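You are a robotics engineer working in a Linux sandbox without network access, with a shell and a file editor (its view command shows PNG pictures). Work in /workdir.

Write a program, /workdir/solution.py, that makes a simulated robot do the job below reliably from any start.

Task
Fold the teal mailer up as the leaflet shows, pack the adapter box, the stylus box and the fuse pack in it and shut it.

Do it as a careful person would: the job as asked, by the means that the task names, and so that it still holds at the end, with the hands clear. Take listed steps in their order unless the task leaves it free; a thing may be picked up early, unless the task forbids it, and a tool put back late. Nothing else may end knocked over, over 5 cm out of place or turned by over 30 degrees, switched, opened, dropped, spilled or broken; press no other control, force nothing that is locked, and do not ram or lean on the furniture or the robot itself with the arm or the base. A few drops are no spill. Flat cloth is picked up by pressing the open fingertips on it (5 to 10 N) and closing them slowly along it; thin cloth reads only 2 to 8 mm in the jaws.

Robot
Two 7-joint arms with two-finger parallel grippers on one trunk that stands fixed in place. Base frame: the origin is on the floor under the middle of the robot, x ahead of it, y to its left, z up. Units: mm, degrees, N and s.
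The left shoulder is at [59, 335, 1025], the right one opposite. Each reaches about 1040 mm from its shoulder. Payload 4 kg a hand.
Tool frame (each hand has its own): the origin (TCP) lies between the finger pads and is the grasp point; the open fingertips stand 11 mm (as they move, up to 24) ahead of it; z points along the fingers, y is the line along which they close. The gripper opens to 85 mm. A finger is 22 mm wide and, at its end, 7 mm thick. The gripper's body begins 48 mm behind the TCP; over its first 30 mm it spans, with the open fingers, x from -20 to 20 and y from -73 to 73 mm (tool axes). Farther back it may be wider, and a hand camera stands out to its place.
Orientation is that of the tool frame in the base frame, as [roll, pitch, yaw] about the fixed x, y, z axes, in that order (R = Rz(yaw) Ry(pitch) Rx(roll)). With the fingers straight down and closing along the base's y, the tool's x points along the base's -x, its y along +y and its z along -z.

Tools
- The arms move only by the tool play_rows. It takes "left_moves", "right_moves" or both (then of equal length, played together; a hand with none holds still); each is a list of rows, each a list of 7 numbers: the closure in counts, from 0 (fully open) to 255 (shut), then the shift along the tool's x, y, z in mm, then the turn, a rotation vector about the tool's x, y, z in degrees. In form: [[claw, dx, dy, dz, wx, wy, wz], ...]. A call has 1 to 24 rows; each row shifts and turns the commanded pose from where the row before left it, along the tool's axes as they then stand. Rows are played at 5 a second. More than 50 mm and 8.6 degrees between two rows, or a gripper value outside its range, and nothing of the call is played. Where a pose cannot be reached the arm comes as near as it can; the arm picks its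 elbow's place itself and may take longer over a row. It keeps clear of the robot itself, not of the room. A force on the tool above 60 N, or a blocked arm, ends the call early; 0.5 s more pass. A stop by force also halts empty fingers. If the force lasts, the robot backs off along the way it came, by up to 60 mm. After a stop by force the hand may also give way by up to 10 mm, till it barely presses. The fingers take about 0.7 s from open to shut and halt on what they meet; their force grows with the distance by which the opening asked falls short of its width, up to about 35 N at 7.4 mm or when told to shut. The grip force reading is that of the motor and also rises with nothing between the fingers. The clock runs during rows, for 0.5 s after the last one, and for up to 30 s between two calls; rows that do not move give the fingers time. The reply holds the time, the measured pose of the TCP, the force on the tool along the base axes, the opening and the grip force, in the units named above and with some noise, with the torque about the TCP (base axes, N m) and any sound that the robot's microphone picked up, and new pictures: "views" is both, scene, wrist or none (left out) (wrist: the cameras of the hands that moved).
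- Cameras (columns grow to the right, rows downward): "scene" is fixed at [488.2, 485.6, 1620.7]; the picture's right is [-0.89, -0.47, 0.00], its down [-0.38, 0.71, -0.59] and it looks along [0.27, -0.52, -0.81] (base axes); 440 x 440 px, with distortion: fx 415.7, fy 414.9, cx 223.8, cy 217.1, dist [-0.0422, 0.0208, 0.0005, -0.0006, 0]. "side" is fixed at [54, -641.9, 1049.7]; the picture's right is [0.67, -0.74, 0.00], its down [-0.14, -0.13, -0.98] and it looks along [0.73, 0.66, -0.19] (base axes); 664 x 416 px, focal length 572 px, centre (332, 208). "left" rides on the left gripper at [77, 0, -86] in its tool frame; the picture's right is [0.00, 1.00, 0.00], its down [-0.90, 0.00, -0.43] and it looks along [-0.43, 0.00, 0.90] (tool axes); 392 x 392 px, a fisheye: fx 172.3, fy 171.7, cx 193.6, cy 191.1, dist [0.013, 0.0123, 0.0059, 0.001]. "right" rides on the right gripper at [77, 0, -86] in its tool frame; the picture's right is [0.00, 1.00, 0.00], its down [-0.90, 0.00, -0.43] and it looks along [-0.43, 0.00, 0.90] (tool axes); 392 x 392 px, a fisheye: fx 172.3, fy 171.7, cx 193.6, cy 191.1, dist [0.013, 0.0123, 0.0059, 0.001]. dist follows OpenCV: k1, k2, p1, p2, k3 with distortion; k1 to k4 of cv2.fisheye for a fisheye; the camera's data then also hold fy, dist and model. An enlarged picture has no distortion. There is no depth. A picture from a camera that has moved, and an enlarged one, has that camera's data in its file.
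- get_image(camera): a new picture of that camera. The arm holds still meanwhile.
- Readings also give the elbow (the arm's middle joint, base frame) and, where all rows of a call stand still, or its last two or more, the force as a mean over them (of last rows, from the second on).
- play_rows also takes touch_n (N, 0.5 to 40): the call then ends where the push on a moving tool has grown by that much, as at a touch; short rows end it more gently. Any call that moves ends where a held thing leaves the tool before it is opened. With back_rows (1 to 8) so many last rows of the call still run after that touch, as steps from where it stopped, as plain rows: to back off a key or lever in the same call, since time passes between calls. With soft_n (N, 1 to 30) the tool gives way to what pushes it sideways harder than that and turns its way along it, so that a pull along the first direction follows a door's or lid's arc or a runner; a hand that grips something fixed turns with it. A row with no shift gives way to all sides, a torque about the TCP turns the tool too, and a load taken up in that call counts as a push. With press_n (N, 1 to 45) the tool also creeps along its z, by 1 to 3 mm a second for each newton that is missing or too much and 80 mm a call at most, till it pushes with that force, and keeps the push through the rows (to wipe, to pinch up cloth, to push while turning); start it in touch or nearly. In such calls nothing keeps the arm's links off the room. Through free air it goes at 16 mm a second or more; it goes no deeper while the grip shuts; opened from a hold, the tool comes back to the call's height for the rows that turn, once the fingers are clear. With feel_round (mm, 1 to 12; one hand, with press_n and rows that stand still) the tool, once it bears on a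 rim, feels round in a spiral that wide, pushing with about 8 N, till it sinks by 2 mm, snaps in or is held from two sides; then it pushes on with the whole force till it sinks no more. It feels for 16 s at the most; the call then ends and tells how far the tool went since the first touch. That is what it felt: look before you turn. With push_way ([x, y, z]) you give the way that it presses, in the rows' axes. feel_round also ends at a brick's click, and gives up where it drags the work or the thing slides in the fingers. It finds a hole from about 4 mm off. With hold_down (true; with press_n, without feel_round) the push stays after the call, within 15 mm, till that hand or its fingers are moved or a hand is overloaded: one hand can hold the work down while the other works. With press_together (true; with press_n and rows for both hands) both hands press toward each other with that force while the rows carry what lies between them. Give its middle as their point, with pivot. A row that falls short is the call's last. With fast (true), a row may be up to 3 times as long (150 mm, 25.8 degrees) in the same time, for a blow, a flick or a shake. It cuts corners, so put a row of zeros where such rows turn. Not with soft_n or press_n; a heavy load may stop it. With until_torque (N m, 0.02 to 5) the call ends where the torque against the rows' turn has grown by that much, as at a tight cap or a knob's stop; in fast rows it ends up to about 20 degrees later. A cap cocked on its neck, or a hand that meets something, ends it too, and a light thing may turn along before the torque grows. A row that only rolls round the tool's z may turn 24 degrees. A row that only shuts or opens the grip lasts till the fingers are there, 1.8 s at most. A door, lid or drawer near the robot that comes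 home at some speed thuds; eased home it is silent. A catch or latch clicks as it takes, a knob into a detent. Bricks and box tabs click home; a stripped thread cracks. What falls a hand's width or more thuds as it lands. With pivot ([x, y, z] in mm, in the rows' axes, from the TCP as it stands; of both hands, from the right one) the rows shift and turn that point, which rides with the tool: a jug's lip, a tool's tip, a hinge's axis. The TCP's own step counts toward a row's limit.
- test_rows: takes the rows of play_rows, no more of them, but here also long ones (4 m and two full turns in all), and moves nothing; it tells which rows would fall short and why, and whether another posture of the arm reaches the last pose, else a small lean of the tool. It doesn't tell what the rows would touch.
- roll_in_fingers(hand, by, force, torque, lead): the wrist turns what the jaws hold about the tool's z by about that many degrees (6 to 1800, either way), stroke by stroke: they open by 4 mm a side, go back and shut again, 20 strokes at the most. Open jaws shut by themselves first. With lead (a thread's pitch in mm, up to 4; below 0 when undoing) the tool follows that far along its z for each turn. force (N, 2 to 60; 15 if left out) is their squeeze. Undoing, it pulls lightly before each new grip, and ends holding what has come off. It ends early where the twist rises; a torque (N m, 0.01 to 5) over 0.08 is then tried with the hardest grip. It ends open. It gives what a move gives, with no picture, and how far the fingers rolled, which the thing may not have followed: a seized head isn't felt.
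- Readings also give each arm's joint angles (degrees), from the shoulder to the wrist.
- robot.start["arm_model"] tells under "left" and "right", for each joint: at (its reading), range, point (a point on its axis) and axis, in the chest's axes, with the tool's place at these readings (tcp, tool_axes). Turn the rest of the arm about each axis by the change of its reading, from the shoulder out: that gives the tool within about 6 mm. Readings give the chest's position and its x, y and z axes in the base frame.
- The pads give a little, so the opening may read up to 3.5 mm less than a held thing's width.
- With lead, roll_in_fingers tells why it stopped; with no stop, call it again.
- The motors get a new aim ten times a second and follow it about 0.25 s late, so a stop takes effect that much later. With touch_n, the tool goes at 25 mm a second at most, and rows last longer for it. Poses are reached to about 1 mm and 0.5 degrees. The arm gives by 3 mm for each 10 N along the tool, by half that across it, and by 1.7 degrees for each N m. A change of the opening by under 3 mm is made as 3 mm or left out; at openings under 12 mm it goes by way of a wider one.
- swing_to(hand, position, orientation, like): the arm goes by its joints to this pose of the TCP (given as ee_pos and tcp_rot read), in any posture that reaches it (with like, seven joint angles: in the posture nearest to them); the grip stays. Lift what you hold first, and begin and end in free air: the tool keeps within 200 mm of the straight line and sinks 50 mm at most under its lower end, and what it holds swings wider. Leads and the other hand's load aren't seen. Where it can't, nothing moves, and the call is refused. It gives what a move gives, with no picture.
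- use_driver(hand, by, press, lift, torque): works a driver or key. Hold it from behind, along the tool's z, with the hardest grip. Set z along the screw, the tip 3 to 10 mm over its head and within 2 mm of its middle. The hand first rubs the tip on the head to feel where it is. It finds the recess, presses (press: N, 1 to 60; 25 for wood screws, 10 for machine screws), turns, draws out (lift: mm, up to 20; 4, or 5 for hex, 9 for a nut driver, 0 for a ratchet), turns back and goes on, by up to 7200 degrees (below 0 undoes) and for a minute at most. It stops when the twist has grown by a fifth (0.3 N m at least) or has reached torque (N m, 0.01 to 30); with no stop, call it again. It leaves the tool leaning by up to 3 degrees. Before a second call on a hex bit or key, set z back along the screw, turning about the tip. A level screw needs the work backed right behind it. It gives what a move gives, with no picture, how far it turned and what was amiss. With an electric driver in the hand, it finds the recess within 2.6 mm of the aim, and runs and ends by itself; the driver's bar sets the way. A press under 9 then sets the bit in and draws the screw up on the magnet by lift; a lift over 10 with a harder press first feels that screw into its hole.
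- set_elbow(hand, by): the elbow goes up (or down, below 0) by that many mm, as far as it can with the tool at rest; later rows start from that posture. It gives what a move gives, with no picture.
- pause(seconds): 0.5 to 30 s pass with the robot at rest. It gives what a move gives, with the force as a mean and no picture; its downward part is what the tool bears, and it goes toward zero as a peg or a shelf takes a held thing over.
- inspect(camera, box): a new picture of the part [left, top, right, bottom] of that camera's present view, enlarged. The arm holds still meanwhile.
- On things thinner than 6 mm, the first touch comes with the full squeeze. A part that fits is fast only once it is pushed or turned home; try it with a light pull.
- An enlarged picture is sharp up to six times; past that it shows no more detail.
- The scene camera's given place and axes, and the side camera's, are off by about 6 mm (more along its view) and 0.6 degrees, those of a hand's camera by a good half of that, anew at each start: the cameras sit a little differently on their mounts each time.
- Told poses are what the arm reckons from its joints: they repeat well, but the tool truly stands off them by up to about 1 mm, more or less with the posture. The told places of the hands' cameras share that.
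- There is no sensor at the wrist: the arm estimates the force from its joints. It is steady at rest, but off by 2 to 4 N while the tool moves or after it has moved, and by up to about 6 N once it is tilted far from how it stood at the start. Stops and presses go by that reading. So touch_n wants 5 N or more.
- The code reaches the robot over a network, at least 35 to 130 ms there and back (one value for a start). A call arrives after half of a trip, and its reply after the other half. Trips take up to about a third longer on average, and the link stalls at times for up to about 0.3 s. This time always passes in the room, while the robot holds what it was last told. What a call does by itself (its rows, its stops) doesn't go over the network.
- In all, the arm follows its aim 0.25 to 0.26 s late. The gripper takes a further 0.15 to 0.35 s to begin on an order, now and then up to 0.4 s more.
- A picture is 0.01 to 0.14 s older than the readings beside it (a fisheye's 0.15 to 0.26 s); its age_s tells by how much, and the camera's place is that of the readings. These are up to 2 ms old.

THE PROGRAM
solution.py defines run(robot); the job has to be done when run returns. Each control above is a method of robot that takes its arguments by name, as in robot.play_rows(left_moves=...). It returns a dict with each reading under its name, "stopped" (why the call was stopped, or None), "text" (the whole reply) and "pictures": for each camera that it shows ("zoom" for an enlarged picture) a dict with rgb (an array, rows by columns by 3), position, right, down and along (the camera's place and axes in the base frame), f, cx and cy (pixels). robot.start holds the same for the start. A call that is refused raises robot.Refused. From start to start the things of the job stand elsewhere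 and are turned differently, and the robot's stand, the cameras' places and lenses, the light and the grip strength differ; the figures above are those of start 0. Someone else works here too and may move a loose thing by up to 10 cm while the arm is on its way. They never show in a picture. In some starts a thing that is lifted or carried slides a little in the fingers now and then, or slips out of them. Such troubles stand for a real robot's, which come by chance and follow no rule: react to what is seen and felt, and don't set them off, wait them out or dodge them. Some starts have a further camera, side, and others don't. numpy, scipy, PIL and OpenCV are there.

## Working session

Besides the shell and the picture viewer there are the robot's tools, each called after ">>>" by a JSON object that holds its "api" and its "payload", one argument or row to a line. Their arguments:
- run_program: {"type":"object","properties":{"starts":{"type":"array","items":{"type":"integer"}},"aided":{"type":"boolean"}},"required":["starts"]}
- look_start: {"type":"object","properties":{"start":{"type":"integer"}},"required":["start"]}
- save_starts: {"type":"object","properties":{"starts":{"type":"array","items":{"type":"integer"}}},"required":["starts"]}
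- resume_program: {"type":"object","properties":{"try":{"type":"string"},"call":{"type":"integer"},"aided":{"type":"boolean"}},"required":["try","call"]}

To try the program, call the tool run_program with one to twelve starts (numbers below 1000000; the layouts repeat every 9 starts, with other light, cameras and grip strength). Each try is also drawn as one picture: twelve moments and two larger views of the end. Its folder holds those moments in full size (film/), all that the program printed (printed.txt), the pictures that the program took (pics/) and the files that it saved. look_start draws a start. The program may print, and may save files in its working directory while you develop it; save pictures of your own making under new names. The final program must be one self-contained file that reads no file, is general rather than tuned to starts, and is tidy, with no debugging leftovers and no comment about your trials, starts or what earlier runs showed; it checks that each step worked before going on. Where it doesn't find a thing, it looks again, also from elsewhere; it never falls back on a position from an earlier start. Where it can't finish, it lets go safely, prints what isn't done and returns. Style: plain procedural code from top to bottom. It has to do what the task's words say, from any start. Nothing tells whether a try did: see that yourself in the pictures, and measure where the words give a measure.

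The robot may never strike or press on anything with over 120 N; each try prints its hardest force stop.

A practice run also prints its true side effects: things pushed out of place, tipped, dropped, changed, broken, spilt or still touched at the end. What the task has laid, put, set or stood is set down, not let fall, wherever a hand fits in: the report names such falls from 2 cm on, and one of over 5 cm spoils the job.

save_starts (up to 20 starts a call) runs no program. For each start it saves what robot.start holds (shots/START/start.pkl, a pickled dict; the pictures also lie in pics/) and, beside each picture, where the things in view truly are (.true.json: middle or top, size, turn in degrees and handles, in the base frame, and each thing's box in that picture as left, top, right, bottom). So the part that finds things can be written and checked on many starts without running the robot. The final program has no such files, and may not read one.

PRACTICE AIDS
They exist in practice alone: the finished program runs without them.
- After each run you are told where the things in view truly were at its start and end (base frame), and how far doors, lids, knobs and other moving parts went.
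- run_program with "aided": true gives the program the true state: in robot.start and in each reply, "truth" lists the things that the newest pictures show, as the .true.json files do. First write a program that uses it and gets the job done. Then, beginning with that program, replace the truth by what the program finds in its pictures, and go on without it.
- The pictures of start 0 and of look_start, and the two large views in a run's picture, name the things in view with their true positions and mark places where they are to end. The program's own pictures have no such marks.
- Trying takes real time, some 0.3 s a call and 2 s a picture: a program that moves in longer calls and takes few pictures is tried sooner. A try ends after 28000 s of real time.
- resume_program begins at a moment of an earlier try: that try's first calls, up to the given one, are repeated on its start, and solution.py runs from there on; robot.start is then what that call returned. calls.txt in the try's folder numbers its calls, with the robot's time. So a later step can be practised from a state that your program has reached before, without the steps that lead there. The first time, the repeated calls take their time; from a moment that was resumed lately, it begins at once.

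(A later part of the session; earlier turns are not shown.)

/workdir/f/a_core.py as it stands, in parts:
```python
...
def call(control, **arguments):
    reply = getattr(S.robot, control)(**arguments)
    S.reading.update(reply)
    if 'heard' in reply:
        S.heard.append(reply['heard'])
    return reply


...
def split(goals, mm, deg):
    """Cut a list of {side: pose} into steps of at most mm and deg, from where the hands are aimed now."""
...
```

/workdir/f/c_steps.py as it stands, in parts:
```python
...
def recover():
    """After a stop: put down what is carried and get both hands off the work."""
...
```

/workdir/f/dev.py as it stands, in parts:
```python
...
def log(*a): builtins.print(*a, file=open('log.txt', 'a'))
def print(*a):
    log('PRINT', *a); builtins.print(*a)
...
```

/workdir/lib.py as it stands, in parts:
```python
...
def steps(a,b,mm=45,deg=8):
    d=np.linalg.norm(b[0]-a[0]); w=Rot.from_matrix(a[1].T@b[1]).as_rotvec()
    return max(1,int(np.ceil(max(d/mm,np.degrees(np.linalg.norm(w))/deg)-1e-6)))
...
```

>>> {"api": "run_program", "payload": {
  "starts": [18,19,20,21,31,23,24,25,26],
  "aided": true
}}

```text
start 18: the program ran to its end; ended at 1092 s after 452 calls; force stops 0; side effects: none; picture: runs/065_start18/film.png
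truly, at the start (base frame, mm): teal mailer middle [615.0, 56.0, 741.0], turned -99.0 degrees; adapter box middle [742.0, 316.0, 748.0], turned -94.0 degrees; teal mailer inside top [619.0, 55.0, 743.0], turned -99.0 degrees; stylus box middle [842.0, 252.0, 748.0], turned -107.0 degrees; fuse pack middle [822.0, -365.0, 748.0], turned -115.0 degrees; teal mailer left front ear middle [553.0, 180.0, 741.0], turned to -0.0 degrees (shut 90.0, open 0.0); teal mailer right inner wall middle [583.0, -136.0, 741.0], turned to -0.0 degrees (shut 90.0, open 0.0); teal mailer left wall top middle [641.0, 213.0, 741.0], turned to -0.0 degrees (shut 90.0, open 0.0); teal mailer left outer wall middle [636.0, 179.0, 741.0], turned to -0.0 degrees (shut 90.0, open 0.0); teal mailer left inner wall middle [647.0, 247.0, 741.0], turned to -0.0 degrees (shut 90.0, open 0.0); teal mailer right wall top middle [589.0, -102.0, 741.0], turned to -0.0 degrees (shut 90.0, open 0.0); teal mailer front wall middle [533.0, 69.0, 741.0], turned to -0.0 degrees (shut 90.0, open 0.0); teal mailer right front ear middle [516.0, -42.0, 741.0], turned to -0.0 degrees (shut 90.0, open 0.0); teal mailer right outer wall middle [595.0, -68.0, 741.0], turned to -0.0 degrees (shut 90.0, open 0.0); teal mailer right back ear middle [677.0, -69.0, 741.0], turned to 0.0 degrees (shut 90.0, open 0.0); teal mailer left back ear middle [714.0, 153.0, 741.0], turned to 0.0 degrees (shut 90.0, open 0.0)
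truly, at the end (base frame, mm): teal mailer middle [619.0, 49.0, 741.0], turned -88.0 degrees; adapter box middle [621.0, 104.0, 751.0], turned 2.0 degrees; teal mailer inside top [623.0, 49.0, 743.0], turned -88.0 degrees; stylus box middle [623.0, -4.0, 751.0], turned 2.0 degrees; fuse pack middle [624.0, 49.0, 751.0], turned -178.0 degrees; teal mailer left wall top middle [616.0, 139.0, 804.0], turned to 91.1 degrees (shut 90.0, open 0.0); teal mailer right wall top middle [621.0, -41.0, 805.0], turned to 81.3 degrees (shut 90.0, open 0.0); teal mailer left lid wing middle [618.0, 131.0, 779.0], turned to 89.0 degrees (shut 90.0, open 0.0); teal mailer left outer wall middle [616.0, 142.0, 773.0], turned to 89.6 degrees (shut 90.0, open 0.0); teal mailer right lid wing middle [622.0, -33.0, 779.0], turned to 89.1 degrees (shut 90.0, open 0.0); teal mailer left inner wall middle [616.0, 135.0, 774.0], turned to 88.2 degrees (shut 90.0, open 0.0); teal mailer right outer wall middle [621.0, -45.0, 773.0], turned to 89.6 degrees (shut 90.0, open 0.0); teal mailer left front ear middle [587.0, 138.0, 772.0], turned to 89.4 degrees (shut 90.0, open 0.0); teal mailer right inner wall middle [621.0, -38.0, 775.0], turned to 97.9 degrees (shut 90.0, open 0.0); teal mailer left back ear middle [645.0, 140.0, 771.0], turned to 89.5 degrees (shut 90.0, open 0.0); teal mailer right front ear middle [592.0, -42.0, 772.0], turned to 89.5 degrees (shut 90.0, open 0.0)
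truly, parts that move: teal mailer left front ear turns from 90 (shut) to 0 (open) degrees: -0 at the start, -26.6 to 165.3 on the way, 89.4 at the end; teal mailer right inner wall turns from 90 (shut) to 0 (open) degrees: -0 at the start, -0 to 133.7 on the way, 97.9 at the end; teal mailer left wall top turns from 90 (shut) to 0 (open) degrees: -0 at the start, -0 to 93.7 on the way, 91.1 at the end; teal mailer left outer wall turns from 90 (shut) to 0 (open) degrees: -0 at the start, -0.2 to 90.5 on the way, 89.6 at the end; teal mailer left inner wall turns from 90 (shut) to 0 (open) degrees: -0 at the start, -0 to 131.9 on the way, 88.2 at the end; teal mailer right wall top turns from 90 (shut) to 0 (open) degrees: -0 at the start, -0 to 82.1 on the way, 81.3 at the end; teal mailer front wall turns from 90 (shut) to 0 (open) degrees: -0 at the start, -0 to 147.8 on the way, 89.3 at the end; teal mailer right front ear turns from 90 (shut) to 0 (open) degrees: -0 at the start, -26.6 to 167.5 on the way, 89.5 at the end
The mailer is folded, packed and shut.
calls 452 clock 1089.5 real 1990 last ['shut the lid']

start 19: the program ran to its end; ended at 1025 s after 417 calls; force stops 0; side effects: none; picture: runs/065_start19/film.png
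truly, at the start (base frame, mm): teal mailer middle [596.0, 66.0, 741.0], turned -79.0 degrees; adapter box middle [706.0, 310.0, 748.0], turned -87.0 degrees; teal mailer inside top [600.0, 67.0, 743.0], turned -79.0 degrees; stylus box middle [863.0, 269.0, 748.0], turned -74.0 degrees; fuse pack middle [708.0, -250.0, 748.0], turned -112.0 degrees; teal mailer right front ear middle [539.0, -61.0, 741.0], turned to -0.0 degrees (shut 90.0, open 0.0); teal mailer left inner wall middle [558.0, 256.0, 741.0], turned to -0.0 degrees (shut 90.0, open 0.0); teal mailer left wall top middle [565.0, 223.0, 741.0], turned to -0.0 degrees (shut 90.0, open 0.0); teal mailer right wall top middle [628.0, -91.0, 741.0], turned to -0.0 degrees (shut 90.0, open 0.0); teal mailer left outer wall middle [572.0, 188.0, 741.0], turned to -0.0 degrees (shut 90.0, open 0.0); teal mailer right outer wall middle [621.0, -57.0, 741.0], turned to -0.0 degrees (shut 90.0, open 0.0); teal mailer right inner wall middle [635.0, -124.0, 741.0], turned to -0.0 degrees (shut 90.0, open 0.0); teal mailer left front ear middle [494.0, 160.0, 741.0], turned to -0.0 degrees (shut 90.0, open 0.0); teal mailer left back ear middle [654.0, 192.0, 741.0], turned to 0.0 degrees (shut 90.0, open 0.0); teal mailer front wall middle [515.0, 49.0, 741.0], turned to 0.0 degrees (shut 90.0, open 0.0); teal mailer right back ear middle [699.0, -28.0, 741.0], turned to 0.0 degrees (shut 90.0, open 0.0)
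truly, at the end (base frame, mm): teal mailer middle [603.0, 86.0, 741.0], turned -90.0 degrees; adapter box middle [604.0, 140.0, 751.0], turned 1.0 degrees; teal mailer inside top [607.0, 86.0, 743.0], turned -90.0 degrees; stylus box middle [608.0, 35.0, 751.0], turned 1.0 degrees; fuse pack middle [606.0, 87.0, 751.0], turned 180.0 degrees; teal mailer left wall top middle [603.0, 176.0, 804.0], turned to 90.9 degrees (shut 90.0, open 0.0); teal mailer right wall top middle [603.0, -4.0, 805.0], turned to 78.2 degrees (shut 90.0, open 0.0); teal mailer left lid wing middle [605.0, 168.0, 779.0], turned to 89.0 degrees (shut 90.0, open 0.0); teal mailer left outer wall middle [603.0, 180.0, 773.0], turned to 89.6 degrees (shut 90.0, open 0.0); teal mailer right lid wing middle [604.0, 4.0, 779.0], turned to 89.1 degrees (shut 90.0, open 0.0); teal mailer left inner wall middle [603.0, 172.0, 774.0], turned to 88.4 degrees (shut 90.0, open 0.0); teal mailer left front ear middle [574.0, 176.0, 772.0], turned to 89.4 degrees (shut 90.0, open 0.0); teal mailer right outer wall middle [603.0, -7.0, 773.0], turned to 89.7 degrees (shut 90.0, open 0.0); teal mailer right inner wall middle [603.0, 0.0, 775.0], turned to 101.0 degrees (shut 90.0, open 0.0); teal mailer left back ear middle [631.0, 176.0, 771.0], turned to 89.5 degrees (shut 90.0, open 0.0); teal mailer right front ear middle [574.0, -4.0, 772.0], turned to 89.5 degrees (shut 90.0, open 0.0)
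truly, parts that move: teal mailer right front ear turns from 90 (shut) to 0 (open) degrees: -0 at the start, -27.8 to 172 on the way, 89.5 at the end; teal mailer left inner wall turns from 90 (shut) to 0 (open) degrees: -0 at the start, -0 to 133.7 on the way, 88.4 at the end; teal mailer left wall top turns from 90 (shut) to 0 (open) degrees: -0 at the start, -0 to 93.8 on the way, 90.9 at the end; teal mailer right wall top turns from 90 (shut) to 0 (open) degrees: -0 at the start, -0 to 79.6 on the way, 78.2 at the end; teal mailer left outer wall turns from 90 (shut) to 0 (open) degrees: -0 at the start, -0.2 to 90.5 on the way, 89.6 at the end; teal mailer right outer wall turns from 90 (shut) to 0 (open) degrees: -0 at the start, -0.1 to 90.5 on the way, 89.7 at the end; teal mailer right inner wall turns from 90 (shut) to 0 (open) degrees: -0 at the start, -0 to 134.4 on the way, 101 at the end; teal mailer left front ear turns from 90 (shut) to 0 (open) degrees: -0 at the start, -27.8 to 172 on the way, 89.4 at the end
The mailer is folded, packed and shut.
calls 417 clock 1022.3 real 1871 last ['shut the lid']

start 20: the program ran to its end; ended at 1007 s after 406 calls; force stops 0; side effects: none; picture: runs/065_start20/film.png
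truly, at the start (base frame, mm): teal mailer middle [615.0, -17.0, 741.0], turned -82.0 degrees; adapter box middle [689.0, 248.0, 748.0], turned -95.0 degrees; teal mailer inside top [619.0, -16.0, 743.0], turned -82.0 degrees; stylus box middle [759.0, 260.0, 748.0], turned -81.0 degrees; fuse pack middle [781.0, -316.0, 748.0], turned -134.0 degrees; teal mailer left inner wall middle [589.0, 175.0, 741.0], turned to -0.0 degrees (shut 90.0, open 0.0); teal mailer left wall top middle [593.0, 142.0, 741.0], turned to -0.0 degrees (shut 90.0, open 0.0); teal mailer left front ear middle [519.0, 84.0, 741.0], turned to -0.0 degrees (shut 90.0, open 0.0); teal mailer left outer wall middle [598.0, 107.0, 741.0], turned to -0.0 degrees (shut 90.0, open 0.0); teal mailer left back ear middle [681.0, 106.0, 741.0], turned to 0.0 degrees (shut 90.0, open 0.0); teal mailer front wall middle [533.0, -28.0, 741.0], turned to 0.0 degrees (shut 90.0, open 0.0); teal mailer right front ear middle [550.0, -139.0, 741.0], turned to -0.0 degrees (shut 90.0, open 0.0); teal mailer left lid wing middle [764.0, 110.0, 741.0], turned to 0.0 degrees (shut 90.0, open 0.0); teal mailer back wall middle [697.0, -5.0, 741.0], turned to -0.0 degrees (shut 90.0, open 0.0); teal mailer right outer wall middle [632.0, -141.0, 741.0], turned to -0.0 degrees (shut 90.0, open 0.0); teal mailer right wall top middle [637.0, -175.0, 741.0], turned to -0.0 degrees (shut 90.0, open 0.0)
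truly, at the end (base frame, mm): teal mailer middle [598.0, -6.0, 741.0], turned -92.0 degrees; adapter box middle [602.0, 50.0, 751.0], turned -1.0 degrees; teal mailer inside top [602.0, -6.0, 743.0], turned -92.0 degrees; stylus box middle [598.0, -59.0, 751.0], turned -1.0 degrees; fuse pack middle [600.0, -5.0, 751.0], turned 178.0 degrees; teal mailer right wall top middle [594.0, -96.0, 805.0], turned to 86.8 degrees (shut 90.0, open 0.0); teal mailer left wall top middle [601.0, 85.0, 805.0], turned to 86.9 degrees (shut 90.0, open 0.0); teal mailer right lid wing middle [596.0, -88.0, 779.0], turned to 89.1 degrees (shut 90.0, open 0.0); teal mailer right outer wall middle [594.0, -99.0, 773.0], turned to 89.6 degrees (shut 90.0, open 0.0); teal mailer left lid wing middle [602.0, 77.0, 779.0], turned to 89.1 degrees (shut 90.0, open 0.0); teal mailer right inner wall middle [594.0, -92.0, 774.0], turned to 92.5 degrees (shut 90.0, open 0.0); teal mailer left outer wall middle [601.0, 88.0, 773.0], turned to 89.6 degrees (shut 90.0, open 0.0); teal mailer right front ear middle [565.0, -95.0, 772.0], turned to 89.4 degrees (shut 90.0, open 0.0); teal mailer left inner wall middle [601.0, 81.0, 774.0], turned to 92.4 degrees (shut 90.0, open 0.0); teal mailer left front ear middle [572.0, 86.0, 772.0], turned to 89.4 degrees (shut 90.0, open 0.0); teal mailer right back ear middle [623.0, -97.0, 771.0], turned to 89.5 degrees (shut 90.0, open 0.0)
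truly, parts that move: teal mailer left inner wall turns from 90 (shut) to 0 (open) degrees: -0 at the start, -0 to 134.8 on the way, 92.4 at the end; teal mailer left wall top turns from 90 (shut) to 0 (open) degrees: -0 at the start, -0 to 87.3 on the way, 86.9 at the end; teal mailer left front ear turns from 90 (shut) to 0 (open) degrees: -0 at the start, -26.6 to 165.1 on the way, 89.4 at the end; teal mailer left outer wall turns from 90 (shut) to 0 (open) degrees: -0 at the start, -0.2 to 90.5 on the way, 89.6 at the end; teal mailer left back ear turns from 90 (shut) to 0 (open) degrees: 0 at the start, -33.6 to 153 on the way, 89.5 at the end; teal mailer front wall turns from 90 (shut) to 0 (open) degrees: 0 at the start, 0 to 147.8 on the way, 89.3 at the end; teal mailer right front ear turns from 90 (shut) to 0 (open) degrees: -0 at the start, -26.6 to 167.2 on the way, 89.4 at the end; teal mailer left lid wing turns from 90 (shut) to 0 (open) degrees: 0 at the start, -22.1 to 150.6 on the way, 89.1 at the end
The mailer is folded, packed and shut.
calls 406 clock 1004.0 real 1995 last ['shut the lid']

start 21: the program ran to its end; ended at 1088 s after 451 calls; force stops 0; side effects: none; picture: runs/065_start21/film.png
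truly, at the start (base frame, mm): teal mailer middle [598.0, -29.0, 741.0], turned -90.0 degrees; adapter box middle [707.0, 247.0, 748.0], turned -89.0 degrees; teal mailer inside top [602.0, -29.0, 743.0], turned -90.0 degrees; stylus box middle [813.0, 240.0, 748.0], turned -95.0 degrees; fuse pack middle [864.0, -249.0, 748.0], turned -78.0 degrees; teal mailer right front ear middle [517.0, -142.0, 741.0], turned to -0.0 degrees (shut 90.0, open 0.0); teal mailer right inner wall middle [599.0, -222.0, 741.0], turned to -0.0 degrees (shut 90.0, open 0.0); teal mailer right wall top middle [599.0, -188.0, 741.0], turned to -0.0 degrees (shut 90.0, open 0.0); teal mailer right outer wall middle [599.0, -154.0, 741.0], turned to -0.0 degrees (shut 90.0, open 0.0); teal mailer left inner wall middle [597.0, 165.0, 741.0], turned to -0.0 degrees (shut 90.0, open 0.0); teal mailer front wall middle [515.0, -29.0, 741.0], turned to 0.0 degrees (shut 90.0, open 0.0); teal mailer left wall top middle [597.0, 131.0, 741.0], turned to -0.0 degrees (shut 90.0, open 0.0); teal mailer left front ear middle [516.0, 84.0, 741.0], turned to -0.0 degrees (shut 90.0, open 0.0); teal mailer right back ear middle [680.0, -141.0, 741.0], turned to 0.0 degrees (shut 90.0, open 0.0); teal mailer left outer wall middle [597.0, 96.0, 741.0], turned to -0.0 degrees (shut 90.0, open 0.0); teal mailer left back ear middle [679.0, 84.0, 741.0], turned to 0.0 degrees (shut 90.0, open 0.0)
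truly, at the end (base frame, mm): teal mailer middle [596.0, -31.0, 741.0], turned -93.0 degrees; adapter box middle [603.0, 23.0, 751.0], turned -2.0 degrees; teal mailer inside top [600.0, -31.0, 743.0], turned -93.0 degrees; stylus box middle [596.0, -85.0, 751.0], turned -3.0 degrees; fuse pack middle [598.0, -31.0, 751.0], turned 176.0 degrees; teal mailer right wall top middle [592.0, -121.0, 805.0], turned to 85.6 degrees (shut 90.0, open 0.0); teal mailer left wall top middle [600.0, 59.0, 805.0], turned to 85.3 degrees (shut 90.0, open 0.0); teal mailer right lid wing middle [593.0, -113.0, 780.0], turned to 89.0 degrees (shut 90.0, open 0.0); teal mailer right outer wall middle [591.0, -124.0, 773.0], turned to 89.6 degrees (shut 90.0, open 0.0); teal mailer left lid wing middle [601.0, 51.0, 780.0], turned to 89.0 degrees (shut 90.0, open 0.0); teal mailer right inner wall middle [592.0, -117.0, 774.0], turned to 93.8 degrees (shut 90.0, open 0.0); teal mailer left outer wall middle [600.0, 62.0, 773.0], turned to 89.6 degrees (shut 90.0, open 0.0); teal mailer right back ear middle [620.0, -122.0, 771.0], turned to 89.5 degrees (shut 90.0, open 0.0); teal mailer right front ear middle [562.0, -120.0, 772.0], turned to 89.4 degrees (shut 90.0, open 0.0); teal mailer left inner wall middle [600.0, 55.0, 774.0], turned to 94.0 degrees (shut 90.0, open 0.0); teal mailer left front ear middle [571.0, 60.0, 772.0], turned to 89.4 degrees (shut 90.0, open 0.0)
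truly, parts that move: teal mailer right front ear turns from 90 (shut) to 0 (open) degrees: -0 at the start, -27.8 to 164.6 on the way, 89.4 at the end; teal mailer right inner wall turns from 90 (shut) to 0 (open) degrees: -0 at the start, -0 to 130.2 on the way, 93.8 at the end; teal mailer right wall top turns from 90 (shut) to 0 (open) degrees: -0 at the start, -0 to 87.4 on the way, 85.6 at the end; teal mailer right outer wall turns from 90 (shut) to 0 (open) degrees: -0 at the start, -0.2 to 90.4 on the way, 89.6 at the end; teal mailer left inner wall turns from 90 (shut) to 0 (open) degrees: -0 at the start, -0 to 133.4 on the way, 94 at the end; teal mailer front wall turns from 90 (shut) to 0 (open) degrees: 0 at the start, 0 to 148.6 on the way, 89.3 at the end; teal mailer left wall top turns from 90 (shut) to 0 (open) degrees: -0 at the start, -0 to 85.8 on the way, 85.3 at the end; teal mailer left front ear turns from 90 (shut) to 0 (open) degrees: -0 at the start, -27.8 to 164.9 on the way, 89.4 at the end
The mailer is folded, packed and shut.
calls 451 clock 1085.6 real 1964 last ['shut the lid']

start 31: the program ran to its end; ended at 1049 s after 417 calls; force stops 0; side effects: none; picture: runs/065_start31/film.png
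truly, at the start (base frame, mm): teal mailer middle [612.0, 43.0, 741.0], turned -80.0 degrees; adapter box middle [686.0, 265.0, 748.0], turned -105.0 degrees; teal mailer inside top [616.0, 43.0, 743.0], turned -80.0 degrees; stylus box middle [774.0, 273.0, 748.0], turned -94.0 degrees; fuse pack middle [736.0, -339.0, 748.0], turned -124.0 degrees; teal mailer right front ear middle [551.0, -82.0, 741.0], turned to -0.0 degrees (shut 90.0, open 0.0); teal mailer right inner wall middle [645.0, -148.0, 741.0], turned to -0.0 degrees (shut 90.0, open 0.0); teal mailer right wall top middle [639.0, -115.0, 741.0], turned to -0.0 degrees (shut 90.0, open 0.0); teal mailer right outer wall middle [633.0, -81.0, 741.0], turned to -0.0 degrees (shut 90.0, open 0.0); teal mailer front wall middle [530.0, 29.0, 741.0], turned to 0.0 degrees (shut 90.0, open 0.0); teal mailer left inner wall middle [579.0, 234.0, 741.0], turned to -0.0 degrees (shut 90.0, open 0.0); teal mailer left front ear middle [512.0, 140.0, 741.0], turned to -0.0 degrees (shut 90.0, open 0.0); teal mailer left wall top middle [585.0, 200.0, 741.0], turned to -0.0 degrees (shut 90.0, open 0.0); teal mailer right back ear middle [711.0, -54.0, 741.0], turned to 0.0 degrees (shut 90.0, open 0.0); teal mailer left outer wall middle [591.0, 166.0, 741.0], turned to -0.0 degrees (shut 90.0, open 0.0); teal mailer left back ear middle [673.0, 167.0, 741.0], turned to 0.0 degrees (shut 90.0, open 0.0)
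truly, at the end (base frame, mm): teal mailer middle [596.0, 54.0, 741.0], turned -87.0 degrees; adapter box middle [603.0, 107.0, 751.0], turned -1.0 degrees; teal mailer inside top [600.0, 54.0, 743.0], turned -87.0 degrees; stylus box middle [608.0, -1.0, 751.0], turned 5.0 degrees; fuse pack middle [602.0, 53.0, 751.0], turned -177.0 degrees; teal mailer left wall top middle [592.0, 144.0, 805.0], turned to 79.9 degrees (shut 90.0, open 0.0); teal mailer right wall top middle [600.0, -36.0, 805.0], turned to 86.0 degrees (shut 90.0, open 0.0); teal mailer left lid wing middle [594.0, 136.0, 780.0], turned to 89.1 degrees (shut 90.0, open 0.0); teal mailer left outer wall middle [592.0, 147.0, 773.0], turned to 89.6 degrees (shut 90.0, open 0.0); teal mailer left inner wall middle [592.0, 140.0, 775.0], turned to 99.3 degrees (shut 90.0, open 0.0); teal mailer right lid wing middle [601.0, -28.0, 780.0], turned to 89.0 degrees (shut 90.0, open 0.0); teal mailer right outer wall middle [600.0, -40.0, 773.0], turned to 89.6 degrees (shut 90.0, open 0.0); teal mailer left front ear middle [563.0, 143.0, 772.0], turned to 89.5 degrees (shut 90.0, open 0.0); teal mailer left back ear middle [620.0, 145.0, 771.0], turned to 89.5 degrees (shut 90.0, open 0.0); teal mailer right inner wall middle [599.0, -33.0, 774.0], turned to 93.3 degrees (shut 90.0, open 0.0); teal mailer right front ear middle [570.0, -38.0, 772.0], turned to 89.4 degrees (shut 90.0, open 0.0)
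truly, parts that move: teal mailer right front ear turns from 90 (shut) to 0 (open) degrees: -0 at the start, -26.5 to 165.5 on the way, 89.4 at the end; teal mailer right inner wall turns from 90 (shut) to 0 (open) degrees: -0 at the start, -0 to 122.7 on the way, 93.3 at the end; teal mailer right wall top turns from 90 (shut) to 0 (open) degrees: -0 at the start, -0 to 86.3 on the way, 86 at the end; teal mailer right outer wall turns from 90 (shut) to 0 (open) degrees: -0 at the start, -0.2 to 90.5 on the way, 89.6 at the end; teal mailer front wall turns from 90 (shut) to 0 (open) degrees: 0 at the start, 0 to 147.7 on the way, 89.4 at the end; teal mailer left inner wall turns from 90 (shut) to 0 (open) degrees: -0 at the start, -0 to 135 on the way, 99.3 at the end; teal mailer left front ear turns from 90 (shut) to 0 (open) degrees: -0 at the start, -26.5 to 166.7 on the way, 89.5 at the end; teal mailer left wall top turns from 90 (shut) to 0 (open) degrees: -0 at the start, -0 to 81.1 on the way, 79.9 at the end
The mailer is folded, packed and shut.
calls 417 clock 1046.0 real 2059 last ['shut the lid']

start 23: the program ran to its end; ended at 1071 s after 453 calls; force stops 0; side effects: none; picture: runs/065_start23/film.png
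truly, at the start (base frame, mm): teal mailer middle [609.0, -61.0, 741.0], turned -79.0 degrees; adapter box middle [716.0, 197.0, 748.0], turned -96.0 degrees; teal mailer inside top [613.0, -60.0, 743.0], turned -79.0 degrees; stylus box middle [803.0, 189.0, 748.0], turned -121.0 degrees; fuse pack middle [849.0, -390.0, 748.0], turned -77.0 degrees; teal mailer left inner wall middle [572.0, 129.0, 741.0], turned to -0.0 degrees (shut 90.0, open 0.0); teal mailer left wall top middle [578.0, 96.0, 741.0], turned to -0.0 degrees (shut 90.0, open 0.0); teal mailer left outer wall middle [585.0, 62.0, 741.0], turned to -0.0 degrees (shut 90.0, open 0.0); teal mailer left front ear middle [508.0, 34.0, 741.0], turned to -0.0 degrees (shut 90.0, open 0.0); teal mailer right front ear middle [551.0, -187.0, 741.0], turned to -0.0 degrees (shut 90.0, open 0.0); teal mailer left back ear middle [668.0, 65.0, 741.0], turned to 0.0 degrees (shut 90.0, open 0.0); teal mailer right wall top middle [640.0, -218.0, 741.0], turned to -0.0 degrees (shut 90.0, open 0.0); teal mailer right inner wall middle [647.0, -251.0, 741.0], turned to -0.0 degrees (shut 90.0, open 0.0); teal mailer right outer wall middle [633.0, -183.0, 741.0], turned to -0.0 degrees (shut 90.0, open 0.0); teal mailer front wall middle [528.0, -77.0, 741.0], turned to 0.0 degrees (shut 90.0, open 0.0); teal mailer left lid wing middle [750.0, 74.0, 741.0], turned to 0.0 degrees (shut 90.0, open 0.0)
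truly, at the end (base frame, mm): teal mailer middle [594.0, -52.0, 741.0], turned -91.0 degrees; adapter box middle [598.0, 3.0, 751.0], turned -1.0 degrees; teal mailer inside top [598.0, -52.0, 743.0], turned -91.0 degrees; stylus box middle [594.0, -105.0, 751.0], turned -1.0 degrees; fuse pack middle [595.0, -51.0, 751.0], turned 179.0 degrees; teal mailer right wall top middle [592.0, -142.0, 805.0], turned to 88.9 degrees (shut 90.0, open 0.0); teal mailer left wall top middle [596.0, 38.0, 805.0], turned to 79.5 degrees (shut 90.0, open 0.0); teal mailer right lid wing middle [593.0, -134.0, 780.0], turned to 89.0 degrees (shut 90.0, open 0.0); teal mailer right outer wall middle [592.0, -145.0, 773.0], turned to 89.6 degrees (shut 90.0, open 0.0); teal mailer left lid wing middle [597.0, 31.0, 780.0], turned to 89.0 degrees (shut 90.0, open 0.0); teal mailer right inner wall middle [592.0, -138.0, 774.0], turned to 90.5 degrees (shut 90.0, open 0.0); teal mailer right front ear middle [563.0, -141.0, 772.0], turned to 89.4 degrees (shut 90.0, open 0.0); teal mailer left outer wall middle [596.0, 42.0, 773.0], turned to 89.6 degrees (shut 90.0, open 0.0); teal mailer left inner wall middle [596.0, 35.0, 775.0], turned to 99.7 degrees (shut 90.0, open 0.0); teal mailer right back ear middle [620.0, -142.0, 771.0], turned to 89.5 degrees (shut 90.0, open 0.0); teal mailer left front ear middle [567.0, 39.0, 772.0], turned to 89.5 degrees (shut 90.0, open 0.0)
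truly, parts that move: teal mailer left inner wall turns from 90 (shut) to 0 (open) degrees: -0 at the start, -0 to 133.8 on the way, 99.7 at the end; teal mailer left wall top turns from 90 (shut) to 0 (open) degrees: -0 at the start, -0 to 80.7 on the way, 79.5 at the end; teal mailer left outer wall turns from 90 (shut) to 0 (open) degrees: -0 at the start, -0.2 to 90.5 on the way, 89.6 at the end; teal mailer left front ear turns from 90 (shut) to 0 (open) degrees: -0 at the start, -27.8 to 165.1 on the way, 89.5 at the end; teal mailer right front ear turns from 90 (shut) to 0 (open) degrees: -0 at the start, -27.8 to 165.2 on the way, 89.4 at the end; teal mailer left back ear turns from 90 (shut) to 0 (open) degrees: 0 at the start, -32.5 to 155.3 on the way, 89.5 at the end; teal mailer right wall top turns from 90 (shut) to 0 (open) degrees: -0 at the start, -0 to 90.8 on the way, 88.9 at the end; teal mailer right inner wall turns from 90 (shut) to 0 (open) degrees: -0 at the start, -0 to 134.4 on the way, 90.5 at the end
The mailer is folded, packed and shut.
calls 453 clock 1068.6 real 2069 last ['shut the lid']

start 24: the program ran to its end; ended at 1168 s after 477 calls; force stops 0; side effects: none; picture: runs/065_start24/film.png
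truly, at the start (base frame, mm): teal mailer middle [624.0, -121.0, 741.0], turned -67.0 degrees; adapter box middle [566.0, 211.0, 748.0], turned -101.0 degrees; teal mailer inside top [627.0, -119.0, 743.0], turned -67.0 degrees; stylus box middle [668.0, 165.0, 748.0], turned -78.0 degrees; fuse pack middle [823.0, -343.0, 748.0], turned -138.0 degrees; teal mailer right front ear middle [591.0, -256.0, 741.0], turned to -0.0 degrees (shut 90.0, open 0.0); teal mailer right outer wall middle [672.0, -236.0, 741.0], turned to -0.0 degrees (shut 90.0, open 0.0); teal mailer right wall top middle [685.0, -268.0, 741.0], turned to -0.0 degrees (shut 90.0, open 0.0); teal mailer front wall middle [547.0, -152.0, 741.0], turned to 0.0 degrees (shut 90.0, open 0.0); teal mailer right inner wall middle [698.0, -300.0, 741.0], turned to -0.0 degrees (shut 90.0, open 0.0); teal mailer left inner wall middle [550.0, 58.0, 741.0], turned to -0.0 degrees (shut 90.0, open 0.0); teal mailer left wall top middle [563.0, 27.0, 741.0], turned to -0.0 degrees (shut 90.0, open 0.0); teal mailer right back ear middle [742.0, -193.0, 741.0], turned to 0.0 degrees (shut 90.0, open 0.0); teal mailer left outer wall middle [576.0, -5.0, 741.0], turned to -0.0 degrees (shut 90.0, open 0.0); teal mailer back wall middle [701.0, -89.0, 741.0], turned to -0.0 degrees (shut 90.0, open 0.0); teal mailer left front ear middle [505.0, -48.0, 741.0], turned to -0.0 degrees (shut 90.0, open 0.0)
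truly, at the end (base frame, mm): teal mailer middle [597.0, -101.0, 741.0], turned -92.0 degrees; adapter box middle [606.0, -46.0, 751.0], turned 179.0 degrees; teal mailer inside top [601.0, -101.0, 743.0], turned -92.0 degrees; stylus box middle [603.0, -155.0, 751.0], turned -1.0 degrees; fuse pack middle [602.0, -101.0, 751.0], turned 179.0 degrees; teal mailer right wall top middle [594.0, -191.0, 805.0], turned to 86.0 degrees (shut 90.0, open 0.0); teal mailer left wall top middle [600.0, -11.0, 805.0], turned to 86.3 degrees (shut 90.0, open 0.0); teal mailer right lid wing middle [596.0, -184.0, 779.0], turned to 89.1 degrees (shut 90.0, open 0.0); teal mailer right outer wall middle [594.0, -195.0, 773.0], turned to 89.6 degrees (shut 90.0, open 0.0); teal mailer left lid wing middle [601.0, -19.0, 779.0], turned to 89.1 degrees (shut 90.0, open 0.0); teal mailer right inner wall middle [594.0, -188.0, 774.0], turned to 93.3 degrees (shut 90.0, open 0.0); teal mailer left outer wall middle [600.0, -8.0, 773.0], turned to 89.6 degrees (shut 90.0, open 0.0); teal mailer right front ear middle [565.0, -190.0, 772.0], turned to 89.4 degrees (shut 90.0, open 0.0); teal mailer left inner wall middle [600.0, -15.0, 774.0], turned to 93.0 degrees (shut 90.0, open 0.0); teal mailer left front ear middle [570.0, -10.0, 772.0], turned to 89.4 degrees (shut 90.0, open 0.0); teal mailer right back ear middle [622.0, -192.0, 771.0], turned to 89.5 degrees (shut 90.0, open 0.0)
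truly, parts that move: teal mailer right front ear turns from 90 (shut) to 0 (open) degrees: -0 at the start, -27.3 to 167.9 on the way, 89.4 at the end; teal mailer right outer wall turns from 90 (shut) to 0 (open) degrees: -0 at the start, -0.2 to 90.5 on the way, 89.6 at the end; teal mailer right wall top turns from 90 (shut) to 0 (open) degrees: -0 at the start, -0 to 88.6 on the way, 86 at the end; teal mailer front wall turns from 90 (shut) to 0 (open) degrees: 0 at the start, 0 to 148 on the way, 89.3 at the end; teal mailer right inner wall turns from 90 (shut) to 0 (open) degrees: -0 at the start, -0 to 133.3 on the way, 93.3 at the end; teal mailer left inner wall turns from 90 (shut) to 0 (open) degrees: -0 at the start, -0 to 133.1 on the way, 93 at the end; teal mailer left wall top turns from 90 (shut) to 0 (open) degrees: -0 at the start, -0 to 86.7 on the way, 86.3 at the end; teal mailer right back ear turns from 90 (shut) to 0 (open) degrees: 0 at the start, -29.1 to 155.5 on the way, 89.5 at the end
Stopped while trying to pack the adapter box: stopped in row 24 (left hand): the held thing left the tool; the commanded pose is now the measured one
The mailer is folded, packed and shut.
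calls 477 clock 1164.5 real 2087 last ['shut the lid']

start 25: the program ran to its end; ended at 860 s after 337 calls; force stops 0; side effects: none; picture: runs/065_start25/film.png
truly, at the start (base frame, mm): teal mailer middle [630.0, -44.0, 741.0], turned -88.0 degrees; adapter box middle [669.0, 254.0, 748.0], turned -105.0 degrees; teal mailer inside top [634.0, -44.0, 743.0], turned -88.0 degrees; stylus box middle [751.0, 260.0, 748.0], turned -95.0 degrees; fuse pack middle [748.0, -343.0, 748.0], turned -63.0 degrees; teal mailer right front ear middle [552.0, -159.0, 741.0], turned to -0.0 degrees (shut 90.0, open 0.0); teal mailer right outer wall middle [634.0, -169.0, 741.0], turned to -0.0 degrees (shut 90.0, open 0.0); teal mailer right wall top middle [636.0, -204.0, 741.0], turned to -0.0 degrees (shut 90.0, open 0.0); teal mailer right inner wall middle [637.0, -238.0, 741.0], turned to -0.0 degrees (shut 90.0, open 0.0); teal mailer front wall middle [547.0, -47.0, 741.0], turned to 0.0 degrees (shut 90.0, open 0.0); teal mailer right back ear middle [715.0, -153.0, 741.0], turned to 0.0 degrees (shut 90.0, open 0.0); teal mailer back wall middle [713.0, -41.0, 741.0], turned to -0.0 degrees (shut 90.0, open 0.0); teal mailer left front ear middle [544.0, 66.0, 741.0], turned to -0.0 degrees (shut 90.0, open 0.0); teal mailer left outer wall middle [625.0, 81.0, 741.0], turned to -0.0 degrees (shut 90.0, open 0.0); teal mailer right lid wing middle [798.0, -143.0, 741.0], turned to 0.0 degrees (shut 90.0, open 0.0); teal mailer lid middle [794.0, -38.0, 741.0], turned to -0.0 degrees (shut 90.0, open 0.0)
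truly, at the end (base frame, mm): teal mailer middle [596.0, -41.0, 741.0], turned -92.0 degrees; adapter box middle [598.0, 13.0, 751.0], turned 0.0 degrees; teal mailer inside top [600.0, -41.0, 743.0], turned -92.0 degrees; stylus box middle [598.0, -93.0, 751.0], turned 1.0 degrees; fuse pack middle [751.0, -342.0, 748.0], turned -63.0 degrees; teal mailer left lid wing middle [654.0, 63.0, 854.0], turned to -3.9 degrees (shut 90.0, open 0.0); teal mailer tuck flap middle [652.0, -42.0, 932.0], turned to 0.1 degrees (shut 90.0, open 0.0); teal mailer left wall top middle [598.0, 49.0, 805.0], turned to 79.0 degrees (shut 90.0, open 0.0); teal mailer lid middle [650.0, -42.0, 854.0], turned to -0.9 degrees (shut 90.0, open 0.0); teal mailer right lid wing middle [647.0, -147.0, 854.0], turned to 0.2 degrees (shut 90.0, open 0.0); teal mailer left outer wall middle [599.0, 53.0, 773.0], turned to 89.6 degrees (shut 90.0, open 0.0); teal mailer left inner wall middle [598.0, 45.0, 775.0], turned to 100.2 degrees (shut 90.0, open 0.0); teal mailer left front ear middle [569.0, 50.0, 772.0], turned to 89.5 degrees (shut 90.0, open 0.0); teal mailer left back ear middle [628.0, 48.0, 772.0], turned to 89.5 degrees (shut 90.0, open 0.0); teal mailer front wall middle [544.0, -40.0, 773.0], turned to 89.3 degrees (shut 90.0, open 0.0); teal mailer back wall middle [648.0, -42.0, 773.0], turned to 89.4 degrees (shut 90.0, open 0.0)
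truly, parts that move: teal mailer right front ear turns from 90 (shut) to 0 (open) degrees: -0 at the start, -27.8 to 166.4 on the way, 89.4 at the end; teal mailer right outer wall turns from 90 (shut) to 0 (open) degrees: -0 at the start, -0.2 to 90.5 on the way, 89.6 at the end; teal mailer right wall top turns from 90 (shut) to 0 (open) degrees: -0 at the start, -0 to 89.9 on the way, 87.8 at the end; teal mailer right inner wall turns from 90 (shut) to 0 (open) degrees: -0 at the start, -0 to 133.1 on the way, 91.5 at the end; teal mailer front wall turns from 90 (shut) to 0 (open) degrees: 0 at the start, 0 to 148.5 on the way, 89.3 at the end; teal mailer right back ear turns from 90 (shut) to 0 (open) degrees: 0 at the start, -30.2 to 159 on the way, 89.4 at the end; teal mailer back wall turns from 90 (shut) to 0 (open) degrees: -0 at the start, -0.1 to 149.1 on the way, 89.4 at the end; teal mailer left front ear turns from 90 (shut) to 0 (open) degrees: -0 at the start, -27.8 to 164.5 on the way, 89.5 at the end
Stopped while trying to pack the fuse pack: stopped in row 2 (right hand): the held thing left the tool; the commanded pose is now the measured one
Stopped while backing off: right hand out of reach, approached as far as the arm can
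Stopped while backing off: right hand out of reach, approached as far as the arm can
Stopped while backing off: right hand out of reach, approached as far as the arm can
Stopped while backing off: right hand out of reach, approached as far as the arm can
Stopped while backing off: right hand out of reach, approached as far as the arm can
Stopped while backing off: right hand out of reach, approached as far as the arm can
Gave up at: right hand out of reach, approached as far as the arm can.  Not done: pack the fuse pack, shut the mailer.
Stopped while backing off: right hand out of reach, approached as far as the arm can
Stopped while backing off: right hand out of reach, approached as far as the arm can
Stopped while backing off: right hand out of reach, approached as far as the arm can
Stopped while backing off: right hand out of reach, approached as far as the arm can
Stopped while backing off: right hand out of reach, approached as far as the arm can
Stopped while backing off: right hand out of reach, approached as far as the arm can
calls 337 clock 859.7 real 1560 last ['pack the stylus box']

start 26: the program ran to its end; ended at 1114 s after 436 calls; force stops 0; side effects: none; picture: runs/065_start26/film.png
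truly, at the start (base frame, mm): teal mailer middle [611.0, -16.0, 741.0], turned -99.0 degrees; adapter box middle [748.0, 164.0, 748.0], turned -97.0 degrees; teal mailer inside top [615.0, -17.0, 743.0], turned -99.0 degrees; stylus box middle [700.0, 263.0, 748.0], turned -64.0 degrees; fuse pack middle [761.0, -296.0, 748.0], turned -92.0 degrees; teal mailer right inner wall middle [581.0, -208.0, 741.0], turned to -0.0 degrees (shut 90.0, open 0.0); teal mailer right wall top middle [586.0, -174.0, 741.0], turned to -0.0 degrees (shut 90.0, open 0.0); teal mailer right front ear middle [513.0, -115.0, 741.0], turned to -0.0 degrees (shut 90.0, open 0.0); teal mailer right outer wall middle [592.0, -140.0, 741.0], turned to -0.0 degrees (shut 90.0, open 0.0); teal mailer left front ear middle [549.0, 108.0, 741.0], turned to -0.0 degrees (shut 90.0, open 0.0); teal mailer right back ear middle [674.0, -140.0, 741.0], turned to 0.0 degrees (shut 90.0, open 0.0); teal mailer front wall middle [530.0, -3.0, 741.0], turned to 0.0 degrees (shut 90.0, open 0.0); teal mailer left outer wall middle [631.0, 107.0, 741.0], turned to -0.0 degrees (shut 90.0, open 0.0); teal mailer left wall top middle [637.0, 141.0, 741.0], turned to -0.0 degrees (shut 90.0, open 0.0); teal mailer left inner wall middle [642.0, 175.0, 741.0], turned to -0.0 degrees (shut 90.0, open 0.0); teal mailer right lid wing middle [757.0, -146.0, 741.0], turned to 0.0 degrees (shut 90.0, open 0.0)
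truly, at the end (base frame, mm): teal mailer middle [595.0, -26.0, 741.0], turned -91.0 degrees; adapter box middle [605.0, 28.0, 751.0], turned -3.0 degrees; teal mailer inside top [599.0, -26.0, 743.0], turned -91.0 degrees; stylus box middle [598.0, -80.0, 751.0], turned 0.0 degrees; fuse pack middle [599.0, -26.0, 751.0], turned 179.0 degrees; teal mailer right wall top middle [593.0, -116.0, 805.0], turned to 87.0 degrees (shut 90.0, open 0.0); teal mailer left wall top middle [597.0, 64.0, 805.0], turned to 80.0 degrees (shut 90.0, open 0.0); teal mailer right lid wing middle [594.0, -108.0, 780.0], turned to 89.0 degrees (shut 90.0, open 0.0); teal mailer left lid wing middle [598.0, 56.0, 780.0], turned to 89.0 degrees (shut 90.0, open 0.0); teal mailer right outer wall middle [593.0, -119.0, 773.0], turned to 89.6 degrees (shut 90.0, open 0.0); teal mailer left outer wall middle [598.0, 68.0, 773.0], turned to 89.6 degrees (shut 90.0, open 0.0); teal mailer right inner wall middle [593.0, -112.0, 774.0], turned to 92.4 degrees (shut 90.0, open 0.0); teal mailer left inner wall middle [597.0, 60.0, 775.0], turned to 99.3 degrees (shut 90.0, open 0.0); teal mailer right front ear middle [564.0, -115.0, 772.0], turned to 89.4 degrees (shut 90.0, open 0.0); teal mailer left front ear middle [568.0, 65.0, 772.0], turned to 89.5 degrees (shut 90.0, open 0.0); teal mailer right back ear middle [621.0, -117.0, 771.0], turned to 89.5 degrees (shut 90.0, open 0.0)
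truly, parts that move: teal mailer right inner wall turns from 90 (shut) to 0 (open) degrees: -0 at the start, -0 to 131.6 on the way, 92.4 at the end; teal mailer right wall top turns from 90 (shut) to 0 (open) degrees: -0 at the start, -0 to 88.4 on the way, 87 at the end; teal mailer right front ear turns from 90 (shut) to 0 (open) degrees: -0 at the start, -27.8 to 166.7 on the way, 89.4 at the end; teal mailer right outer wall turns from 90 (shut) to 0 (open) degrees: -0 at the start, -0.2 to 90.5 on the way, 89.6 at the end; teal mailer left front ear turns from 90 (shut) to 0 (open) degrees: -0 at the start, -27.8 to 167.1 on the way, 89.5 at the end; teal mailer right back ear turns from 90 (shut) to 0 (open) degrees: 0 at the start, -33 to 155.3 on the way, 89.5 at the end; teal mailer front wall turns from 90 (shut) to 0 (open) degrees: 0 at the start, 0 to 148.5 on the way, 89.3 at the end; teal mailer left outer wall turns from 90 (shut) to 0 (open) degrees: -0 at the start, -0.2 to 90.5 on the way, 89.6 at the end
The mailer is folded, packed and shut.
calls 436 clock 1111.1 real 2002 last ['shut the lid']
```

```bash
cd /workdir
cat > f/lg.py <<'EOF'
#!/usr/bin/env python3
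# lg.py RUN : one line per step with the number of tries and anything odd
import sys,re,glob
for f in sorted(glob.glob(f'/workdir/runs/{sys.argv[1]}*/log.txt')):
    L=open(f).read().split('\n'); out=[]; name=None; steps=[]
    for l in L:
        if l.startswith('==='): name=re.sub(r' \(call.*','',l[4:]); steps.append([name,[]])
        elif steps: steps[-1][1].append(l)
    for name,ls in steps:
        n=sum(1 for i,l in enumerate(ls) if re.search(r'swing (fold_\w+|roll_side|lift_side|lift_lid|flatten_wing|lower_lid|press_lid|put_in|relocate)\b',l))
        sq=sum(1 for l in ls if 'swing push_square' in l)//2
        odd=[l for l in ls if 'LOST' in l or 'PRINT' in l or 'REFUSED' in l or 'TIGHT' in l or 'reach' in l or ('STOP' in l and 'held thing' not in l)]
        re_look=sum(1 for l in ls if l.startswith('   track') and not float(l.split()[1])>0.7)
        if n+sq>1 or odd or re_look: out.append(f"{name.replace('the ','')} x{n+sq}"+(f' relook{re_look}' if re_look else '')+(f' odd{len(odd)}' if odd else ''))
    print(f.split('/')[-2],'; '.join(out))
EOF
chmod +x f/lg.py; f/lg.py 065; sed -n '/=== pack the fuse/,$p' runs/065_start25/log.txt | cut -c1-200 | head -30
```

```text
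065_start18 lift lid x1 odd2; pack adapter box x2; pack stylus box x2 odd1; pack fuse pack x2; shut lid x1 relook2 odd1
065_start19 lay blank at edge of table x1 relook1; pack stylus box x2; shut lid x1 relook2 odd1
065_start20 lay blank at edge of table x1 relook1; shut lid x1 relook4 odd1
065_start21 pack adapter box x2; pack stylus box x2 odd1; pack fuse pack x2; shut lid x1 relook2 odd1
065_start23 lay blank at edge of table x1 relook1; pack stylus box x2; pack fuse pack x3; shut lid x1 relook2 odd1
065_start24 lay blank at edge of table x1 relook1; lock right side wall x2; pack adapter box x2 odd1; pack fuse pack x2 odd1; shut lid x1 relook2 odd1
065_start25 lay blank at edge of table x1 relook1; pack fuse pack x1 odd27
065_start26 lay blank at edge of table x1 relook1; pack adapter box x2; shut lid x1 relook2 odd1
065_start31 lay blank at edge of table x1 relook1; pack adapter box x1 odd1; pack stylus box x2 odd1; shut lid x1 relook2 odd1
=== pack the fuse pack (call 316)
#317 821s swing put_in:1524 r 69,-301,285 F -1,-1,-1 w85 | 
#318 823s play_ pick_up:1398 r 159,-299,113 F 0,-1,0 w85 | 
#319 823s inspe see_item:900 | 
   item fuse pack pic 64 at 161,-297,0 -62 score 1.84 col 1.00 err [ 3.1  1.6 -0.3] -0.4 tilt 0
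#320 825s play_ pick_up:1406 r 162,-300,48 F 1,1,0 w58 | 
#321 826s play_ pick_up:1407 r 162,-300,30 F -1,-3,0 w58 | 
#322 828s play_ pick_up:1412 r 162,-300,31 F -2,-3,0 w40 | 
#323 830s play_ pick_up:1417 r 162,-300,55 F 1,-1,-2 w29 STOP row 2 (right hand): the held thing left the tool; the commanded  | 
PRINT Stopped while trying to pack the fuse pack: stopped in row 2 (right hand): the held thing left the tool; the commanded pose is now the measured one
#324 832s play_ back_off:335 r 167,-308,135 F 1,0,-2 w43 | 
#325 833s play_ rise:298 r 166,-308,158 F -3,1,-1 w43 TIGHT -5,75,-3,2,-3,106,-60 <right hand out of reach, approached as far as the arm can=row 1 (row 1: joint 4 at its end (1 is at the shoulder); sh
PRINT Stopped while backing off: right hand out of reach, approached as far as the arm can
#326 835s play_ back_off:335 r 165,-309,167 F -2,-1,-1 w57 TIGHT -5,74,0,2,-6,107,-60 <right hand out of reach, approached as far as the arm can=row 5 (row 5: joint 4 at its end (1 is at the shoulder)
PRINT Stopped while backing off: right hand out of reach, approached as far as the arm can
#327 838s play_ back_off:335 r 164,-310,174 F 0,-1,0 w72 TIGHT -5,74,1,2,-7,107,-60 <right hand out of reach, approached as far as the arm can=row 5 (row 5: joint 4 at its end (1 is at the shoulder); 
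PRINT Stopped while backing off: right hand out of reach, approached as far as the arm can
#328 840s play_ back_off:335 r 162,-311,184 F -2,0,0 w85 TIGHT -5,73,1,2,-7,108,-60 <right hand out of reach, approached as far as the arm can=row 5 (row 5: joint 4 at its end (1 is at the shoulder); 
PRINT Stopped while backing off: right hand out of reach, approached as far as the arm can
#329 842s play_ back_off:335 r 162,-312,192 F 0,2,0 w85 TIGHT -5,72,2,2,-9,108,-60 <right hand out of reach, approached as far as the arm can=row 5 (row 5: joint 4 at its end (1 is at the shoulder); s
PRINT Stopped while backing off: right hand out of reach, approached as far as the arm can
#330 845s play_ back_off:335 r 161,-313,201 F -2,-1,0 w85 TIGHT -5,72,3,2,-9,109,-60 <right hand out of reach, approached as far as the arm can=row 5 (row 5: joint 4 at its end (1 is at the shoulder);
PRINT Stopped while backing off: right hand out of reach, approached as far as the arm can
#331 846s play_ rise:298 r 159,-313,209 F 1,-1,1 w85 TIGHT -5,71,4,2,-10,109,-60 <right hand out of reach, approached as far as the arm can=row 1 (row 1: joint 4 at its end (1 is at the shoulder); sho
PRINT Gave up at: right hand out of reach, approached as far as the arm can.  Not done: pack the fuse pack, shut the mailer.
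#332 848s play_ back_off:335 r 158,-314,216 F -2,-2,0 w85 TIGHT -5,70,4,2,-10,109,-60 <right hand out of reach, approached as far as the arm can=row 5 (row 5: joint 4 at its end (1 is at the shoulder)
PRINT Stopped while backing off: right hand out of reach, approached as far as the arm can
#333 851s play_ back_off:335 r 157,-315,223 F 1,-1,-1 w85 TIGHT -5,70,5,2,-11,110,-60 <right hand out of reach, approached as far as the arm can=row 5 (row 5: joint 4 at its end (1 is at the shoulder)
PRINT Stopped while backing off: right hand out of reach, approached as far as the arm can
#334 853s play_ back_off:335 r 156,-315,229 F -1,1,0 w85 TIGHT -5,69,7,2,-13,110,-60 <right hand out of reach, approached as far as the arm can=row 5 (row 5: joint 4 at its end (1 is at the shoulder);
```

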